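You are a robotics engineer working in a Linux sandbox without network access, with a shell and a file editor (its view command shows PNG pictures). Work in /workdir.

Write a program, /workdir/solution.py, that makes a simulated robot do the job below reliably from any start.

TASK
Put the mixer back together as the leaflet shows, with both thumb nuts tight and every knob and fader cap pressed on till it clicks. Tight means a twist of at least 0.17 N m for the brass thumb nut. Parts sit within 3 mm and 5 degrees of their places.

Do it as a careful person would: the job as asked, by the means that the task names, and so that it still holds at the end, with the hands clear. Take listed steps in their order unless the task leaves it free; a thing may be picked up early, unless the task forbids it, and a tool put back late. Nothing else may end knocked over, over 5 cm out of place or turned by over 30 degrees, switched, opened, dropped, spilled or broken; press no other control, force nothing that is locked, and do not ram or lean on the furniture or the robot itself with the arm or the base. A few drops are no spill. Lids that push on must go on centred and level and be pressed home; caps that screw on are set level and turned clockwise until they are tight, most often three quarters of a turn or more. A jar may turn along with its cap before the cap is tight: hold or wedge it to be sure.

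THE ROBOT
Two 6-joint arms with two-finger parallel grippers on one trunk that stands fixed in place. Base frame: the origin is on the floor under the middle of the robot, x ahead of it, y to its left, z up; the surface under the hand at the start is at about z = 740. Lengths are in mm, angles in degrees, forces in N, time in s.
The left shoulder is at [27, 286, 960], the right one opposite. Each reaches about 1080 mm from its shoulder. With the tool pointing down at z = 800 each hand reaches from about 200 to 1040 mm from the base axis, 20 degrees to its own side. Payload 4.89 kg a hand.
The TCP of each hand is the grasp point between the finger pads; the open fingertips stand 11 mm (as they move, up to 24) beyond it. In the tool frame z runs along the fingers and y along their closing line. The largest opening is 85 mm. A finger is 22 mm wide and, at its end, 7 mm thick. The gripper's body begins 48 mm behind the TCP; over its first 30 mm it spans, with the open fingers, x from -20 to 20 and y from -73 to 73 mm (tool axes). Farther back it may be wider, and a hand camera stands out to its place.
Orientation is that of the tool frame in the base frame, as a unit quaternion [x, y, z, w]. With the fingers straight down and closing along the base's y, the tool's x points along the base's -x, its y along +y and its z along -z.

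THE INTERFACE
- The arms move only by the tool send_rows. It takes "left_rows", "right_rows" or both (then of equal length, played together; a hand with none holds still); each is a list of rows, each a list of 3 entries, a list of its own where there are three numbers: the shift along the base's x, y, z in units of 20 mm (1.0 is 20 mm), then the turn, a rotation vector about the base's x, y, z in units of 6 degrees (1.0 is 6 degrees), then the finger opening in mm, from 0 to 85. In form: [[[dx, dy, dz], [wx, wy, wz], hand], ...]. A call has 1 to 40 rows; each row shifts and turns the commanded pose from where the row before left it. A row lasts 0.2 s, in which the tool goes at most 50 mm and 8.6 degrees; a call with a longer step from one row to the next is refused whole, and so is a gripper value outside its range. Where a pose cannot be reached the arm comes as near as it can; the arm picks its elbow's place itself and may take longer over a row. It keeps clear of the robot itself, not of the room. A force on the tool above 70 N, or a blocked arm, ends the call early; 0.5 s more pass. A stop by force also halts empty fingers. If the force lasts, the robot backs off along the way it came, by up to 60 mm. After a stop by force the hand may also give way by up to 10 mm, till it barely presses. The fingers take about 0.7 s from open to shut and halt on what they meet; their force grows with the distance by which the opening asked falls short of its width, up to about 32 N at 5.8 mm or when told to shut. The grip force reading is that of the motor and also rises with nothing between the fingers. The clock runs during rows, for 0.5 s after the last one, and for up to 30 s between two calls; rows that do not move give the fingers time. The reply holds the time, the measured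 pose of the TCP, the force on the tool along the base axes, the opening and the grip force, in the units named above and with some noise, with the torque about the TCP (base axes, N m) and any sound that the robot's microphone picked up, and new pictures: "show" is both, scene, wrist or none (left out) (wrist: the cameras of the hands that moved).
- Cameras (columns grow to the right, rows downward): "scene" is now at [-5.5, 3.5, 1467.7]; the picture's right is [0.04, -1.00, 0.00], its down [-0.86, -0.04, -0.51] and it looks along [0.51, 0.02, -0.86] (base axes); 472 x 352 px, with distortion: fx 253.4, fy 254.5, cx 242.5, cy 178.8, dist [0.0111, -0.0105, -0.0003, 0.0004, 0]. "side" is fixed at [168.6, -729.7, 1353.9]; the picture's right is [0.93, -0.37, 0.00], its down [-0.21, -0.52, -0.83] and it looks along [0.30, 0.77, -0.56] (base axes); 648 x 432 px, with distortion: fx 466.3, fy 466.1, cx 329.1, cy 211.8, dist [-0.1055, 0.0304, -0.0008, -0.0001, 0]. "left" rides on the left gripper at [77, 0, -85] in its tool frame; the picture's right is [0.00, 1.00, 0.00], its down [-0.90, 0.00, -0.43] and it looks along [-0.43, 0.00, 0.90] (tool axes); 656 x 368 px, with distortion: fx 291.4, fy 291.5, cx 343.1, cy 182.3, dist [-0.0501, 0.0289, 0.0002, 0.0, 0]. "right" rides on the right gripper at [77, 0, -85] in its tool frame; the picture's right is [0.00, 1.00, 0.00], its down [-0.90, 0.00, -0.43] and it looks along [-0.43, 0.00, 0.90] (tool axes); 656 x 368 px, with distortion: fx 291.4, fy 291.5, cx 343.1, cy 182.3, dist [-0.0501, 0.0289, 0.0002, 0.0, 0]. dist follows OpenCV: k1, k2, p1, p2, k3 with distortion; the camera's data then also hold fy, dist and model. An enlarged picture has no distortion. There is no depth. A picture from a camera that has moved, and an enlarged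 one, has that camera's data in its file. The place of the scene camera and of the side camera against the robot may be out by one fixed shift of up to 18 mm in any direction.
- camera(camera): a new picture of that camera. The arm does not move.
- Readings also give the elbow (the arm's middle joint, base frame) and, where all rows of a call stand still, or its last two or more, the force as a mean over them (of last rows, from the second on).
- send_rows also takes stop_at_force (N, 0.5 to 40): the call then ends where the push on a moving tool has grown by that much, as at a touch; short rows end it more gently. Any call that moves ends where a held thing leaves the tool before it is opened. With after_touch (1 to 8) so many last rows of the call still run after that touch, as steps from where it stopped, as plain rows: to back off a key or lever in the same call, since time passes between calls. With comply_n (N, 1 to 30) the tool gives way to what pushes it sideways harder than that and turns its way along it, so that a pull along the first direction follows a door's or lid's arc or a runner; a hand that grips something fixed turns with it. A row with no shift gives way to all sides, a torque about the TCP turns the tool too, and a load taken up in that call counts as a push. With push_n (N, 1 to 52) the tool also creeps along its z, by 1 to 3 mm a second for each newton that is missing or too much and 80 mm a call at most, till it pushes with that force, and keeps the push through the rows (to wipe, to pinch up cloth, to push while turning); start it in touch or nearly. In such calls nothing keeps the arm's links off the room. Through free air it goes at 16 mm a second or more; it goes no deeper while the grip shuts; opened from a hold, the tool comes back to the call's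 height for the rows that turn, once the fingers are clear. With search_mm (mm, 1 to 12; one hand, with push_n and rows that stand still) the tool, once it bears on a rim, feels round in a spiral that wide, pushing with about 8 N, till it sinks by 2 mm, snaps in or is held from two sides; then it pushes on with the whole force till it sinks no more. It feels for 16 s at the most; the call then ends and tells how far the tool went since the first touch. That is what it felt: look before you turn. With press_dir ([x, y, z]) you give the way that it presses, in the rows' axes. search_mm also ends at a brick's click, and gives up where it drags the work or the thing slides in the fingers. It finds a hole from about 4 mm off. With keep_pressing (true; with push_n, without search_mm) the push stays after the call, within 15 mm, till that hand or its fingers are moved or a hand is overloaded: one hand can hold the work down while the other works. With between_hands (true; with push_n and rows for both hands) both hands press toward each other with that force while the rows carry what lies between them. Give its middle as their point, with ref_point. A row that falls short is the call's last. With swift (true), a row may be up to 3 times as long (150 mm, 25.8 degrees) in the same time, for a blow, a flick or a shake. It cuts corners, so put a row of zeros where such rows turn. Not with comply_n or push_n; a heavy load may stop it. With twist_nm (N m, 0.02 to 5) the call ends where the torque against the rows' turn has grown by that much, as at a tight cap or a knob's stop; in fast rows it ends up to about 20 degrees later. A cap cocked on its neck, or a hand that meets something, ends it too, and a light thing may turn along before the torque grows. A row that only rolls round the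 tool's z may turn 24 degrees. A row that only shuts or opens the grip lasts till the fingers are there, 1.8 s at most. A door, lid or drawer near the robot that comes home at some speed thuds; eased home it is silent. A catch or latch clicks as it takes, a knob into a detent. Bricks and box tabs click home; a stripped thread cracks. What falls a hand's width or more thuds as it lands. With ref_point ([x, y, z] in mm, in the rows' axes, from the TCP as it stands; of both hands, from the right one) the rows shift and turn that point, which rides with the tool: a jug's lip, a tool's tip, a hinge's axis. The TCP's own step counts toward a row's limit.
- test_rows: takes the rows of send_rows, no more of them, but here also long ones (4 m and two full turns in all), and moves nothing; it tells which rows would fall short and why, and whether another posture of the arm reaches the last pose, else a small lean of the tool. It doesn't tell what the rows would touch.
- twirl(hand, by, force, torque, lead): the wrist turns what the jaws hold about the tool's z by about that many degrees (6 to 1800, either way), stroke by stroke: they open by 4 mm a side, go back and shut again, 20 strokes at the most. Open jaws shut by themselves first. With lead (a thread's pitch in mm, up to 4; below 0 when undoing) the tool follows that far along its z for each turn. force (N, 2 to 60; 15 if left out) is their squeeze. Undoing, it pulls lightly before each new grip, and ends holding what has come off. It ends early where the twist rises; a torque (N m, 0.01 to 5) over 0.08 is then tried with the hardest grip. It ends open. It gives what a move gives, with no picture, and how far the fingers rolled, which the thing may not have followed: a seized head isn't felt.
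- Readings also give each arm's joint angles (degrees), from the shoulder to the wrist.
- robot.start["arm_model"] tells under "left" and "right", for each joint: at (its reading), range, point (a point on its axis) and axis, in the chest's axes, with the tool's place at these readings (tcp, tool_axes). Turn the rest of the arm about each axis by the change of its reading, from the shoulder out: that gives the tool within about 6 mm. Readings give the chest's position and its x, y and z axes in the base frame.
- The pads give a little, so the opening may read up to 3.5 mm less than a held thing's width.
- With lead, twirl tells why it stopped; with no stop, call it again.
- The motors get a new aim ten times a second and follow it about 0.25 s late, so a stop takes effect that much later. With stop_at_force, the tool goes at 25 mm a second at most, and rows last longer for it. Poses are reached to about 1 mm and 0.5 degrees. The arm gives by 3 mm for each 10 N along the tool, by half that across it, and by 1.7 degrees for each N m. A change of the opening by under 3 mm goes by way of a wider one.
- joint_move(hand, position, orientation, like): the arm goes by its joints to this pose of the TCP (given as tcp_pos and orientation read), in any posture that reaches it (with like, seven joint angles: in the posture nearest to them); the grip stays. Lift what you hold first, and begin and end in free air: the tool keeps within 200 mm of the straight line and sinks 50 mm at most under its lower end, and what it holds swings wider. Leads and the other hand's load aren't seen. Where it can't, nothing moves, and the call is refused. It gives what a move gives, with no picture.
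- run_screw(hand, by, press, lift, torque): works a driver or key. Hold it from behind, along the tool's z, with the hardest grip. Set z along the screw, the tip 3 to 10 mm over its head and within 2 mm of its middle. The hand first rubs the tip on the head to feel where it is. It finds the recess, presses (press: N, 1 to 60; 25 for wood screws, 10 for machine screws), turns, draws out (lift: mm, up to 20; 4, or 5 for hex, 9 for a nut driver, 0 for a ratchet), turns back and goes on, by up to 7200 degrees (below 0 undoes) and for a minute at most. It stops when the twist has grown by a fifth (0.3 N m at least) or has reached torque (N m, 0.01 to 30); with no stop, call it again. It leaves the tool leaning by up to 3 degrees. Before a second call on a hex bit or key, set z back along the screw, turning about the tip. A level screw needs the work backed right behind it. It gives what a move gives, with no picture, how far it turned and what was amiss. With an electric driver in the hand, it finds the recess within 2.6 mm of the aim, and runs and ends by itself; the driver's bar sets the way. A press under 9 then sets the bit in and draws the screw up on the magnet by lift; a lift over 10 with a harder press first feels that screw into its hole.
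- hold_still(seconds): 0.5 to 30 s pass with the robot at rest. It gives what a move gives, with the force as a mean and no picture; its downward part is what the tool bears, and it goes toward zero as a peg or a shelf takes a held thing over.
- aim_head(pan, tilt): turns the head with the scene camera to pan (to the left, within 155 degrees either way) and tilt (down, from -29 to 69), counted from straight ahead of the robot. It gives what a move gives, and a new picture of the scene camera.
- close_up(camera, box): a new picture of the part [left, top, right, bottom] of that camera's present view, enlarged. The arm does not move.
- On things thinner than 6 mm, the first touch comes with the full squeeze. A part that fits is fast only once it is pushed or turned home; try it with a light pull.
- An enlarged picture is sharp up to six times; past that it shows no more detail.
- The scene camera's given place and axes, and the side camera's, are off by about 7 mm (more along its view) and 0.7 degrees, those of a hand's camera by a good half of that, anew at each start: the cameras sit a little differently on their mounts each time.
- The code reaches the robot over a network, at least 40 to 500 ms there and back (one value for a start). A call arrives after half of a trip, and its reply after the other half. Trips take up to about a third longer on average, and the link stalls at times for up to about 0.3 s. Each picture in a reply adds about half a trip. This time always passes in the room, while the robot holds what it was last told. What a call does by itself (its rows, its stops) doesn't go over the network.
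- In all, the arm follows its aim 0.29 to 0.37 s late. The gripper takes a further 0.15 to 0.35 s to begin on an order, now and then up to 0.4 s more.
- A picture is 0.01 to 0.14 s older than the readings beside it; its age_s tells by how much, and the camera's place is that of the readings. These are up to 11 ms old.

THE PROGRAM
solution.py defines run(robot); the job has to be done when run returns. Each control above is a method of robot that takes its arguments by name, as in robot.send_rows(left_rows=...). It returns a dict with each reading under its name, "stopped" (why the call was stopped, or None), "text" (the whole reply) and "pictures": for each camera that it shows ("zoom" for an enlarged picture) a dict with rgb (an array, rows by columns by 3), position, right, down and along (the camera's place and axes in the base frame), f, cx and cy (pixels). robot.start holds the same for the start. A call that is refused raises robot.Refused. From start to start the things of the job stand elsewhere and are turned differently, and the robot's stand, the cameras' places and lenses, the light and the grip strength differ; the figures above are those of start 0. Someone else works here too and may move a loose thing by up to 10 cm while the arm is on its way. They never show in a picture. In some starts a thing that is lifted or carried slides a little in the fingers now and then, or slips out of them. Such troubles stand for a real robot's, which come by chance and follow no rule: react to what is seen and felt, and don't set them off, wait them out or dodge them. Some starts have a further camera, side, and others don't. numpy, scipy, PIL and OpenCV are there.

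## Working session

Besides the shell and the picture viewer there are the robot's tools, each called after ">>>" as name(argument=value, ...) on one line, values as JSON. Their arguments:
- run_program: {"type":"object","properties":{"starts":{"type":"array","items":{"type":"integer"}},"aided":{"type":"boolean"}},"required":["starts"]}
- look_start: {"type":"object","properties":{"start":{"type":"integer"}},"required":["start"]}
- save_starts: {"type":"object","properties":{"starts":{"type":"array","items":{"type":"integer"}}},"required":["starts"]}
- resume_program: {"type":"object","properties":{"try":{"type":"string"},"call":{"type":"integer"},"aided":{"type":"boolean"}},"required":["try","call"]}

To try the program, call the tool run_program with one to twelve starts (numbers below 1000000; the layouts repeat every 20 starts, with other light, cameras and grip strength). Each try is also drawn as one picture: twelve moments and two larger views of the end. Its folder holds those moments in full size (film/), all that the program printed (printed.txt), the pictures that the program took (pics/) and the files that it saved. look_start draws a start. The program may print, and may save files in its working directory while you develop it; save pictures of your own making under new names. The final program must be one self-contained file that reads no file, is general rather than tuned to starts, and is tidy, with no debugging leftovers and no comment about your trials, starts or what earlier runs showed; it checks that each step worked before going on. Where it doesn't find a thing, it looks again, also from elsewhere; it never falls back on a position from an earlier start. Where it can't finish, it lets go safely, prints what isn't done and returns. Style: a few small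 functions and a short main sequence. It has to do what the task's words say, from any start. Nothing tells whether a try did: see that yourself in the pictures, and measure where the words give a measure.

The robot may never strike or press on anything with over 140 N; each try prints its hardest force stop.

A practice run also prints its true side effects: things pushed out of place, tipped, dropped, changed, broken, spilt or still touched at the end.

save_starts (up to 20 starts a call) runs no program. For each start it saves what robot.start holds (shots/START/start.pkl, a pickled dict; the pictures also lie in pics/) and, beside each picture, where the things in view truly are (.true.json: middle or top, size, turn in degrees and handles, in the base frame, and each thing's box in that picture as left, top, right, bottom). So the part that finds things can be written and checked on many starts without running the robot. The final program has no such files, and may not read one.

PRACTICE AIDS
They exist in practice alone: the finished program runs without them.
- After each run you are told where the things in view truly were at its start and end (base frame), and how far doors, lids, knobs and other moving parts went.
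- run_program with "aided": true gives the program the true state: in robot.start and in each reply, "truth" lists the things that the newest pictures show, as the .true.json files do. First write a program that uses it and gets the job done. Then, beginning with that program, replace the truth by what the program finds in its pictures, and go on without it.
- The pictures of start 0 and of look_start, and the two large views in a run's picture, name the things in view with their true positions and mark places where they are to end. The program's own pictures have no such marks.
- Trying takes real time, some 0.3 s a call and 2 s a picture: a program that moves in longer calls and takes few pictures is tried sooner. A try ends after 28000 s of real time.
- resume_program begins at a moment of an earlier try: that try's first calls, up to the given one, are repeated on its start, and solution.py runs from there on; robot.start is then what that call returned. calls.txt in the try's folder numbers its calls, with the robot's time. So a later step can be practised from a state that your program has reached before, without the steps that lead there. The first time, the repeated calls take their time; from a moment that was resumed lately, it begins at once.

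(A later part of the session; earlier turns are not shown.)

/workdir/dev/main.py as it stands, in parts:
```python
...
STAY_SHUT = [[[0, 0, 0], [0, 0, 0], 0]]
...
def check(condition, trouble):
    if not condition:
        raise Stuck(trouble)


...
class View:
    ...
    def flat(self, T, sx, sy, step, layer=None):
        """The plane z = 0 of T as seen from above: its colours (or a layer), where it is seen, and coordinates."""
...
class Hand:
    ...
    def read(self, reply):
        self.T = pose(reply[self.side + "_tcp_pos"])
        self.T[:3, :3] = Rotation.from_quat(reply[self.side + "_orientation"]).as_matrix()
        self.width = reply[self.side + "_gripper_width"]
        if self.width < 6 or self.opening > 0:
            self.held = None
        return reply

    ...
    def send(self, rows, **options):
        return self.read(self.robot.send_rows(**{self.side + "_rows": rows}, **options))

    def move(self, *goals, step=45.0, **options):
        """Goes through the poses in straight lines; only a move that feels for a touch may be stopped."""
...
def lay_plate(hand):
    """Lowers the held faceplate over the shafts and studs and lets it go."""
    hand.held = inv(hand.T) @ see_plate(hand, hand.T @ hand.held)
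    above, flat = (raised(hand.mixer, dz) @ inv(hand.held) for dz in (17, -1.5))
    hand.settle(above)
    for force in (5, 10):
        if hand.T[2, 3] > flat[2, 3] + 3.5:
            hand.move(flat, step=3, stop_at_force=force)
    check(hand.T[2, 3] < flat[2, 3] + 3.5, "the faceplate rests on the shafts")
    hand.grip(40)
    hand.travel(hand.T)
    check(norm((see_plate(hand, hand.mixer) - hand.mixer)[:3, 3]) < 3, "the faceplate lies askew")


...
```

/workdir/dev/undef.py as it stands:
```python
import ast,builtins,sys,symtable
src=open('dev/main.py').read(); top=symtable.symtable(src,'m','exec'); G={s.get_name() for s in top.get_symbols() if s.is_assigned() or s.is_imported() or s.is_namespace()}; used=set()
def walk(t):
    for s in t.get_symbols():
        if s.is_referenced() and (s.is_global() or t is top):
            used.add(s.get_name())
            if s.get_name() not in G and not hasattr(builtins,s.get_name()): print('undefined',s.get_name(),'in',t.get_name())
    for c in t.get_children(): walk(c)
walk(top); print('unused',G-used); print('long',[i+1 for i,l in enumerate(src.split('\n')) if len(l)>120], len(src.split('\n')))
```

```bash
cd /workdir; sed -n 820,1200p dev/main.py
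```

```text
        """How many grasps have failed near a place."""
        return sum(norm(T[:2, 3] - xy[:2]) < 35 for T in self.misses)

    def find(self, colour):
        """The loose parts of that colour to choose from: first those that have fallen over or onto the mixer."""
        if not self.loose(colour):
            self.search(colour, self.mixer[:2, 3] + (20, -150))
        check(self.loose(colour), "no loose one is in sight")
        return [p for p in self.loose(colour) if not self.ready(p) and self.missed_at(p.ball) < 6] or self.loose(colour)

    def follow(self, point, shift):
        """Takes it that a push has slid and turned the mixer so that this point of it has that shift."""
        arm = point - self.mixer[:3, 3]
        turn = np.cross(arm, shift)[2] / (arm[:2] @ arm[:2] + np.dot(CASE, CASE) / 12)
        motion = pose(point + shift, np.degrees(turn)) @ pose(-point)
        for hand in (self.left, self.right):
            hand.mixer = motion @ hand.mixer
        for grasp in self.fitted.values():
            grasp.part.T = motion @ grasp.part.T

    def obstacles(self, part):
        """Balls (x, y, z, radius) and points that stand for the mixer, the cards and the other parts."""
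        others = [p for p in self.known if p is not part]
        shafts = [(x, y, z) for _, x, y in SEATS for z in (3, 10.5) if self.on_mixer(part.T[:3, 3], 0)]
        points = np.vstack([put(self.mixer, walls(*CASE, (-30, -15, 0))),
                            put(self.mixer, walls(*BRIDGE_SIZE[:2], (7, 14, BRIDGE_SIZE[2])) + (0, BRIDGE[1], 0)),
                            *(self.cards + (0.55 * h, 0, h) for h in range(0, 261, 20)),
                            *(hull(p.kind, p.T)[::1 if p.kind is CAP else 4] for p in others)])
        return np.vstack([level(points, 0), level(put(self.mixer, np.reshape(shafts, (-1, 3))), 3.5),
                          *(p.ball for p in others)])


def room(T, width, opening, obstacles):
    """How well the gripper at T, closing from the opening to the width, clears the obstacles: 0 at best."""
    near = obstacles[norm(obstacles[:, :2] - T[:2, 3], axis=1) < 220]
    points = put(inv(T), near[:, :3])[:, None]
    points[..., 1] = abs(points[..., 1])
    lows = np.array([(-11, width / 2 + 1.5, -10), (-20, 0, -78), (-40, 0, -222), (23, 0, -120)])
    highs = np.array([(11, opening / 2 + 7.5, FINGERTIP), (20, opening / 2 + 30, -10), (40, 55, -78), (107, 45, -60)])
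    beyond = np.maximum(points - highs, np.where(lows == 0, -np.inf, lows - points))
    gaps = norm(np.maximum(beyond, 0), axis=-1) + np.minimum(beyond.max(-1), 0) - near[:, 3:]
    return min(0.0, gaps.min(initial=np.inf) - 8)


# The tool's pose in the part's frame, the width held, the opening before, how the part is to rest, and its seat.
Grasp = namedtuple("Grasp", "hand part local width opening rest goal")


def usable(hand, T):
    """Whether the hand can go down to T with its wrist off the cards and the neighbours' things."""
    x, y, z = put(T, WRIST) - hand.mixer[:3, 3]
    clear = x < max((T - hand.mixer)[0, 3] + 5, 350) and (z > 150 or y > -500)
    return clear and hand.reaches(T) and hand.reaches(raised(T, 80))


def grasp_at(hand, part, local, rest, play=12.0):
    width = np.ptp(hull(part.kind, inv(local))[:, 1])
    return Grasp(hand, part, local, width, width + play, rest, None)


def grasps(hand, part):
    """The ways to hold a standing part squarely from above."""
    for turn in range(0, 360, 90 if part.kind is CAP else 6):
        yield grasp_at(hand, part, pinch((0, 0, 13), turn), resting(part.kind, part.T))


def tipping_yaws(kind, T):
    """The yaws of a tool whose fingers point the way that a fallen part's foot should go."""
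    if T[2, 2] > -0.9:
        return [np.degrees(np.arctan2(T[1, 2], T[0, 2]))]
    return wrap(angles(T)[0] + np.arange(0, 360, 90 if kind is CAP else 15))


def tippings(hand, part):
    """The ways to tip a fallen part toward standing by up to a quarter turn, leaning in from the right."""
    now, middle = resting(part.kind, part.T), (0, 0, part.kind.height / 2)
    angle = min(90, np.degrees(np.arccos(np.clip(now[2, 2], -1, 1))))
    for yaw in tipping_yaws(part.kind, now):
        after = resting(part.kind, tool((0, 0, 0), yaw, 30) @ inv(tool((0, 0, 0), yaw, 30 - angle)) @ now)
        heights = [1.5 + 11 * abs(np.sin(np.radians(lean))) for lean in (30 - angle, 30)]
        across = (inv(now) @ pose(yaw=yaw))[:3, 1]
        tip = np.linalg.solve([now[2, :3], after[2, :3], across],
                              [heights[0] - now[2, 3], heights[1] - after[2, 3], across @ middle])
        local = inv(now) @ tool(put(now, tip), yaw, 30 - angle) @ pose((0, 0, -FINGERTIP))
        if abs(yaw + 90) < 31:
            yield grasp_at(hand, part, local, after)


def liftings(hand, part):
    """The ways to lift a part as it lies: also askew, leaning, with the pads' edge, or barely open."""
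    now = resting(part.kind, part.T)
    x, y = now[:2, abs(now[2, :2]).argmin()]
    for turn, lean, shift in product(range(0, 360, 15), (0, -20, 20, -35, 35), (0, -7, 7)):
        point = (shift, 0, 12.5 + 6 * abs(np.sin(np.radians(lean))))
        local = inv(now) @ pose(yaw=np.degrees(np.arctan2(y, x)) + turn) @ pinch(point, 0, lean)
        yield from (grasp_at(hand, part, local, now, play) for play in (12, 7, 4))


def rated(bench, ways, part):
    """Each usable grasp of those ways, with the room that it has and its merit."""
    obstacles = bench.obstacles(part)
    for hand in (bench.right, bench.left):
        for grasp in ways(hand, part):
            T = part.T @ grasp.local
            if usable(hand, T):
                space = room(T, grasp.width, grasp.opening, obstacles)
                yield grasp, space, space + T[1, 1] - 20 * (1 + T[2, 2]) - 3 * (hand is bench.left)


def seatings(bench, part, seat):
    """Each grasp that can take a standing part straight to its seat, with its merit."""
    obstacles = bench.obstacles(part)
    for grasp, space, merit in rated(bench, grasps, part):
        goal = grasp.hand.mixer @ pose((seat.x, seat.y, 0))
        turns = {NUT: [angles(inv(goal) @ DOWN @ inv(grasp.local))[0]], KNOB: [0], CAP: [0, 180]}[part.kind]
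        for turn in turns if space > -7 else ():
            end = goal @ pose(yaw=turn) @ grasp.local
            if grasp.hand.reaches(raised(end, 35)):
                bonus = end[1, 1] + 0.3 * room(end, grasp.width, grasp.width + 6, obstacles) - 0.18 * grasp.width
                yield grasp._replace(goal=goal @ pose(yaw=turn)), merit + bonus


def stagings(bench, part, seat):
    """Each grasp that can move a part to a better spot, and there turn it to be tipped, with its merit."""
    turn = pose(yaw=-90 - tipping_yaws(part.kind, part.T)[0] if abs(part.T[2, 2]) < 0.9 else 0)
    for grasp, space, merit in rated(bench, liftings, part):
        off_middle = abs(put(inv(grasp.local), (0, 0, part.kind.height / 2))[0])
        merit += 4 * min(0, space + 6.5) + 4 * min(0, (turn @ part.T @ grasp.local)[1, 1])
        yield grasp, merit + 0.25 * grasp.opening - 0.5 * grasp.width - 0.15 * off_middle


def advances(bench, part, seat):
    """Each grasp that seats a part that stands on the table, or tips one that lies there, with its merit."""
    if bench.on_mixer(part.ball[:3], 0):
        return []
    if stands(part.T):
        return seatings(bench, part, seat)
    return [(grasp, merit) for grasp, space, merit in rated(bench, tippings, part) if space > -7]


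def plan(bench, parts, seat, failures):
    """The best next grasp for one of the parts, unlike those that have missed; failures vary it."""
    chance = np.random.default_rng(failures)
    for ways in (advances, stagings):
        options = [(grasp, merit + min(failures, 4) * chance.random())
                   for part in parts for grasp, merit in ways(bench, part, seat)
                   if all(apart(part.T @ grasp.local, T) > 8 for T in bench.misses)]
        if options:
            return max(options, key=itemgetter(1))[0]
    raise Stuck("no hand reaches it")


def free_spot(bench, grasp, seat):
    """A roomy place on the table for the held part, from which it can be taken to its seat, or tipped."""
    hand, obstacles, best = grasp.hand, bench.obstacles(grasp.part), (None, -np.inf)
    fitters = [h for h in (bench.right, bench.left) if h.reaches(tool(put(h.mixer, (seat.x, seat.y, 60))))]
    held_at = angles(grasp.rest @ grasp.local @ DOWN)[0]
    for spot, yaw in product(bench.spots, (held_at, *range(-90, 91, 30))):
        T = pose((*spot, hand.table), yaw - held_at) @ grasp.rest
        space = min(60, (norm(obstacles[:, :2] - spot, axis=1) - obstacles[:, 3]).min())
        score = space - 0.02 * norm(spot - grasp.part.T[:2, 3]) - (yaw != held_at) - 20 * bench.missed_at(spot)
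        if score > best[1] and usable(hand, T @ grasp.local) and not bench.on_mixer(T[:3, 3], 30):
            score += 5 * room(T @ grasp.local, grasp.width, grasp.width + 12, obstacles)
            score -= 99 * (not any(h.reaches(tool((*spot, hand.table + TRAVEL))) for h in fitters))
            if not stands(T):
                tips = [T @ way.local for way in tippings(hand, Part(grasp.part.colour, T))]
                score += 5 * max([room(P, 16, 36, obstacles) for P in tips if usable(bench.right, P)] + [-12])
            best = max(best, (T, score), key=itemgetter(1))
    check(best[0] is not None, "there is no room to put it down")
    return best[0]


def take(bench, grasp):
    """Looks at the part once more and picks it up; till it is held, the grasp counts as a miss."""
    hand, part = bench.use(grasp.hand), grasp.part
    around, step = part.T @ grasp.local, 2 if bench.on_mixer(part.T[:3, 3], 20) else 5
    bench.parts.remove(part)
    bench.misses.append(around)
    hand.opening = grasp.opening
    hand.travel(around)
    if bench.ready(part):
        part.T = hand.inspect(part.colour, pose((*part.T[:2, 3], hand.table), angles(part.T)[0]), 7.0)
        around = part.T @ grasp.local
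    for goal in (raised(around, 25), around):
        hand.move(goal, step=step, stop_at_force=8)
        check(apart(hand.T, goal) < 5, "the fingers do not get round it")
    hand.grip(0)
    check(grasp.width / 2 < hand.width < grasp.width + 3, "the fingers did not close on it")
    hand.held = inv(hand.T) @ part.T
    hand.held[1, 3] -= put(hand.held, (0, 0, part.kind.height / 2))[1]
    bench.misses.pop()


def put_aside(bench, grasp, seat):
    """Sets the held part down on a free spot and sees how it rests there."""
    hand, T = grasp.hand, free_spot(bench, grasp, seat)
    above = raised(T, 15) @ inv(hand.held)
    hand.travel(above, step=20)
    hand.move(above, step=20)
    hand.let_go(grasp.width + 12, grasp.rest[2, 3])
    if not bench.examine(grasp.part.colour, Part(grasp.part.colour, T).ball):
        bench.misses.append(T)
        raise Stuck("it is not where it was put")


def recover(bench, grasp, seat):
    """Puts the part aside if the hand has it, and else looks for it."""
    hand = grasp.hand
    with suppress(Stuck):
        if hand.held is not None:
            return put_aside(bench, grasp, seat)
    hand.let_go(grasp.opening)
    hand.travel(hand.T)
    bench.search(seat.colour, hand.T[:2, 3])


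def set_on_stud(hand, goal):
    """Lowers the held nut till the thread takes it."""
    home = goal @ inv(hand.held)
    hand.move(home, step=2, stop_at_force=4)
    if hand.T[2, 3] > home[2, 3] + 9:
        hand.send(STAY_SHUT, push_n=8, search_mm=4)
    check(hand.T[2, 3] < home[2, 3] + 9, "the nut does not find its stud")


def tighten(hand, goal):
    """Turns the nut down its thread till it is tight."""
    height, turned, hand.held = (goal @ inv(hand.held))[2, 3] + 2.5, 0.0, None
    for _ in range(6):
        reply = hand.read(hand.robot.twirl(hand=hand.side, by=1800, force=15, torque=TIGHT, lead=1.0))
        hand.opening, turned = hand.width, turned + reply["fingers rolled"]
        if "torque asked for" in str(reply["stopped"]):
            return check(turned > 0.6 * THREAD, "the nut jams on its thread")
        hand.move(raised(hand.T, height - hand.T[2, 3]), step=3, stop_at_force=5)
    raise Stuck("the nut does not get tight")


def press_on(hand, goal):
    """Presses the held knob or cap onto its shaft or lever till it clicks."""
    home = goal @ inv(hand.held)
    heard = str(hand.move(raised(home, -1), step=2, stop_at_force=10).get("heard"))
    if "snap" not in heard and hand.T[2, 3] > home[2, 3] + 5:
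        heard += str(hand.send(STAY_SHUT, push_n=15, search_mm=4).get("heard"))
    if "snap" not in heard and hand.T[2, 3] < home[2, 3] + 5:
        heard += str(hand.move(raised(hand.T, -10), step=2, stop_at_force=25).get("heard"))
    check("snap" in heard, "it does not click on")


def mount(grasp, slack):
    """Brings the held part over its seat and, unless it has slid by more than the slack, sets it on."""
    hand, goal = grasp.hand, grasp.goal
    hand.travel(goal @ inv(hand.held), step=20)
    expected = hand.T @ hand.held
    T = hand.inspect(grasp.part.colour, expected)
    check(norm((T - expected)[:3, 3]) < slack, "it has slid in the fingers")
    hand.held = inv(hand.T) @ T
    hand.settle(raised(goal, 16) @ inv(hand.held))
    (set_on_stud if grasp.part.kind is NUT else press_on)(hand, goal)


def reseen(grasp):
    """The pose of a fitted part, looked at from up to three sides; None if it is not on its seat."""
    hand, part = grasp.hand, grasp.part
    hand.opening = grasp.width + 7
    for T in (part.T @ grasp.local, *(pinch(put(part.T, (0, 0, 13)), yaw) for yaw in (-40, 40))):
        with suppress(Stuck):
            hand.travel(T)
            return hand.inspect(part.colour, part.T, 7.0)
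    return None


def turn_straight(grasp, T):
    """Grips the fitted knob at T and turns its pointer to the mark."""
    hand, goal = grasp.hand, grasp.part.T
    hand.travel(T @ grasp.local)
    hand.settle(raised(T @ grasp.local, 20))
    hand.move(raised(T @ grasp.local, 2), step=3, stop_at_force=8)
    hand.grip(0)
    with suppress(Stuck):
        hand.move(hand.T @ pose(yaw=angles(inv(goal) @ hand.inspect(grasp.part.colour, T))[0]))
    hand.grip(grasp.width + 7)


def confirm(bench, seat):
    """Checks that the part sits on its seat, and turns a knob that points askew."""
    grasp = bench.fitted[seat]
    part = grasp.part
    bench.use(grasp.hand)
    for tries_left in (3, 2, 1, 0):
        T = reseen(grasp)
        if T is None and part.kind is not NUT:
            del bench.fitted[seat]
        check(T is not None, "it is not on its seat")
        askew = abs(angles(inv(part.T) @ T)[0])
        if askew < 2.5 or part.kind is not KNOB or not tries_left:
            break
        turn_straight(grasp, T)
    if part.kind is not CAP and norm((T - part.T)[:3, 3]) > 2:
        bench.follow(part.T[:3, 3], (T - part.T)[:3, 3])
    check(askew < 5, "it points askew")


def fetch(bench, seat):
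    """Sets a part on the seat, by way of a better spot if need be, and tries again after a mishap."""
    failures = 0
    for _ in range(16):
        grasp = plan(bench, bench.find(seat.colour), seat, failures)
        try:
            take(bench, grasp)
            if grasp.goal is not None:
                mount(grasp, 2.5 + failures)
                return grasp
        except Stuck as trouble:
            print("The %s: %s" % (name(seat), trouble))
            failures += 1
        recover(bench, grasp, seat)
        if failures > 8:
            break
    raise Stuck("it does not go on")


def fit_part(bench, seat):
    grasp = bench.fitted[seat] = fetch(bench, seat)
    grasp.part.T = grasp.goal
    if grasp.part.kind is NUT:
        tighten(grasp.hand, grasp.goal)
    grasp.hand.grip(grasp.width + 7)
    confirm(bench, seat)


def name(seat):
    return "%s %s at (%g, %g)" % (seat.colour, KINDS[seat.colour].name, seat.x, seat.y)


def go_round(bench, step, seats, undone):
    """Takes a step at each of the seats and notes where it has worked."""
    for seat in seats:
        undone.add(name(seat))
        try:
            step(bench, seat)
            undone.remove(name(seat))
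        except Stuck as trouble:
            print("The %s: %s" % (name(seat), trouble))


# ---------------------------------------------------------------- the job

def assemble(bench, undone):
    left, right = bench.left, bench.right
    left.park()
    right.park()
    measure_mixer(left, spot_mixer(left.robot))
    pull_closer(left)
    measure_mixer(bench.use(right), left.mixer)
    fit_plate(bench)
    undone.remove("faceplate")
    bench.survey()
    for _ in range(3):
        go_round(bench, fit_part, [seat for seat in SEATS if seat not in bench.fitted], undone)
        go_round(bench, confirm, [seat for seat in bench.fitted if seat.colour != "brass"], undone)
        if not undone:
            break


def run(robot):
    bench, undone = Bench(robot), {"faceplate", *map(name, SEATS)}
    try:
        assemble(bench, undone)
    except (Stuck, robot.Refused) as trouble:
        print("Stopped:", trouble)
    for hand in (bench.left, bench.right):
        with suppress(Stuck, robot.Refused):
            hand.let_go(min(hand.width + 8, 85))
            hand.park()
    print("Not done: " + "; ".join(sorted(undone)) if undone else "The mixer is together.")
```

```bash
cd /workdir; cat dev/ed.py; python3 - <<'E'
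import sys; sys.path.insert(0,'dev')
s=open('dev/main.py').read()
old='''            hand.move(flat, step=3, stop_at_force=force)
    check(hand.T[2, 3] < flat[2, 3] + 3.5, "the faceplate rests on the shafts")
'''
new='''            hand.move(flat, step=3, stop_at_force=force)
    if hand.T[2, 3] > flat[2, 3] + 3.5:
        hand.send(STAY_SHUT, push_n=6, search_mm=3)
    check(hand.T[2, 3] < flat[2, 3] + 3.5, "the faceplate rests on the shafts")
'''
assert s.count(old)==1
open('dev/main.py','w').write(s.replace(old,new))
E
python3 dev/undef.py; cat dev/build.sh; cat dev/wrap.py; cat dev/inject.py
```

```text
import re
def edit(pairs, path='dev/main.py'):
    s=open(path).read()
    for a,b in pairs:
        assert s.count(a)==1,(s.count(a),a)
        s=s.replace(a,b)
    open(path,'w').write(s)
def redefine(name, text, path='dev/main.py'):
    """replace a top-level def or a method (by indentation of text)"""
    s=open(path).read(); text=text.strip('\n')+'\n'; ind=re.match(' *',text).group()
    m=re.search(r'^%s(def|class) %s\b.*\n((%s .*|)\n)*'%(ind,name,ind),s,re.M); assert m,name
    tail=len(m.group())-len(m.group().rstrip('\n'))-1
    s=s[:m.start()]+(text+'\n'*tail if text.strip() else '')+s[m.end():]
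    open(path,'w').write(s)
unused {'run', '_'}
long [] 1197
cd /workdir; cat dev/main.py dev/wrap.py $@ > solution.py; python3 -m py_compile solution.py


# ======== development logging (not part of the final program) ========
import warnings; warnings.simplefilter('ignore')
import pickle as _pk, sys as _sys, traceback as _tb, builtins as _b
np.set_printoptions(suppress=True, linewidth=200, precision=1)
_LOG, _SHOTS, _ST = open('log.txt', 'w'), [], {'t': 0, 'n': 0}
def log(*a):
    _b.print('%4d %6.1f' % (_ST['n'], _ST['t']), *a, file=_LOG, flush=True)
def sh(T):
    if T is None: return 'None'
    if isinstance(T, np.ndarray) and T.shape == (4, 4): return str(T[:3, 3]) + str(angles(T if T[2, 2] > 0 else T @ DOWN))
    if isinstance(T, Grasp): return 'Grasp %s %s at %s tool %s w%.0f/%.0f room %.1f goal %s' % (T.hand.side, T.part.colour, sh(T.part.T), angles(T.part.T @ T.local @ DOWN), T.width, T.opening, 8 + room(T.part.T @ T.local, T.width, T.opening, _ST['bench'].obstacles(T.part)), sh(T.goal))
    return str(T)
class _Robot:
    def __init__(s, r): s.r = r; s.start = r.start; s.Refused = r.Refused
    def __getattr__(s, name):
        f = getattr(s.r, name)
        def call(**k):
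            rep = f(**k); _ST['n'] += 1; _ST['t'] = rep.get('time_s', _ST['t'])
            who = [x.name for x in _tb.extract_stack()[:-1] if x.name not in ('send', 'w', 'call', '<genexpr>', 'inspect')]
            opts = {a: b for a, b in k.items() if not a.endswith('_rows') and a != 'box'}
            if name == 'close_up':
                h = _sys._getframe(1).f_locals.get('self'); p = dict(rep['pictures']['zoom'])
                p['rgb'] = cv2.imencode('.jpg', p['rgb'], [1, 97, cv2.IMWRITE_JPEG_SAMPLING_FACTOR, cv2.IMWRITE_JPEG_SAMPLING_FACTOR_444])[1]
                _SHOTS.append(dict(n=_ST['n'], tag='/'.join(who[-3:-1]), side=k['camera'], pic=p, T=h.T, fix=h.fix, mixer=h.mixer, w=h.width, now=_ST.get('now')))
            elif name in ('send_rows', 'twirl'):
                side = k.get('hand') or ('left' if 'left_rows' in k else 'right')
                if opts or rep['stopped'] or rep.get('heard'):
                    extra = {a: b for a, b in rep.items() if a not in ('text', 'pictures', 'truth', 'stopped', 'time_s') and not a.startswith(('left', 'right', 'chest', 'head', 'stop'))}
                    log('   ', who[-2:], opts, rep[side + '_tcp_pos'], 'F', rep[side + '_wrist_force'], 'w', rep[side + '_gripper_width'], (rep['stopped'] or '').split('hand): ')[-1][:45], extra or '')
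            return rep
        return call
def _trace(name, after=None):
    f = globals()[name]
    def w(*a, **k):
        r = f(*a, **k); log(name, sh(r), after(r, *a) if after else ''); return r
    globals()[name] = w
def _m(r, view, colour, T, *a):
    _SHOTS[-1].update(colour=colour, guess=T, found=r)
    return colour + ('' if r is None else ' off %s' % sh(inv(T) @ r))
for _n in ('spot_mixer', 'find_plate', 'see_plate', 'fit_plate', 'plan', 'free_spot', 'tighten', 'press_on', 'turn_straight'):
    _trace(_n)
_trace('measure', _m)
_trace('match_part')
_trace('take', lambda r, b, g: 'w %.1f held %s' % (g.hand.width, sh(g.hand.held)))
def print(*a):
    log('PRINT', *a); _b.print('#%d' % _ST['n'], ' '.join(map(str, a))[:110])
_trace('measure_mixer', lambda r, h, m: '%s %s fix %s' % (h.side, sh(h.mixer), str(h.fix[:3, 3]) + str(angles(h.fix))))
_trace('fit_part', lambda r, b, s: '=========== %s' % (s,))
_scan = Bench.scan
def _scan2(s, *a, **k):
    r = _scan(s, *a, **k); log('scan', a, len(s.parts), ' '.join('%s%d' % (c[:2], sum(p.colour == c for p in s.parts)) for c in KINDS), len(s.cards)); _ST['bench'] = s; return r
Bench.scan = _scan2
_ex = Bench.examine
def _ex2(s, c, xy, *a):
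    n = len(_SHOTS); log('examine', c, xy); r = _ex(s, c, xy, *a)
    for x in _SHOTS[n:]: x.update(colour=c, note=_ST['n'], at=s.floor(s.right, xy) + (0, 0, 8))
    return r
Bench.examine = _ex2
_run = run
def run(robot):
    try:
        (globals().get('experiment') or _run)(_Robot(robot))
    except Exception:
        log(_tb.format_exc()); print(_tb.format_exc()[-600:])
    finally:
        _pk.dump(_SHOTS, open('shots.pkl', 'wb'))
# practice only: lets parts go in mid-carry to exercise the recovery
_send = Hand.send
_rng = None
def _send2(s, rows, **k):
    global _rng
    _rng = _rng or np.random.default_rng(int(abs(s.T[0, 3] * 10)) + 7)
    if _ST['t'] > 2300 and not _ST.get('capped'):
        _ST['capped'] = 1; raise RuntimeError('practice time cap')
    who = [x.name for x in _tb.extract_stack()]
    if 'mount' in who and 'travel' in who and s.held is not None and len(rows) > 6 and _ST.get('drops', 0) < min(5, 1 + _ST.get('done', 0) / 4) and _rng.random() < 0.4:
        _ST['drops'] = _ST.get('drops', 0) + 1
        n = _rng.integers(max(5, len(rows) - 6), len(rows)); w = s.width + 14
        _send(s, rows[:n - 1] + [[r[0], r[1], w] for r in rows[n - 1:n + 2]])
        log('INJECT', sh(s.T)); return _send(s, STAY_SHUT)
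    return _send(s, rows, **k)
Hand.send = _send2
_cf = confirm
def confirm(*a):
    _ST['done'] = _ST.get('done', 0) + 1; return _cf(*a)
_fp = fit_part
def fit_part(b, s):
    if s.colour != 'brass': _fp(b, s)
def print(*a):
    log('PRINT', *a)
    if not str(a[0]).startswith('The ') or 'together' in a[0]: _b.print('#%d' % _ST['n'], ' '.join(map(str, a))[-90:])
```

```bash
cd /workdir; sh dev/build.sh; cp dev/main.py dev/main_022.py; ls; df -h /workdir | tail -1
```

```text
__pycache__
dev
pics
runs
shots
solution.py
start0
/dev/vda        252G  5.8G   76G   8% /
```

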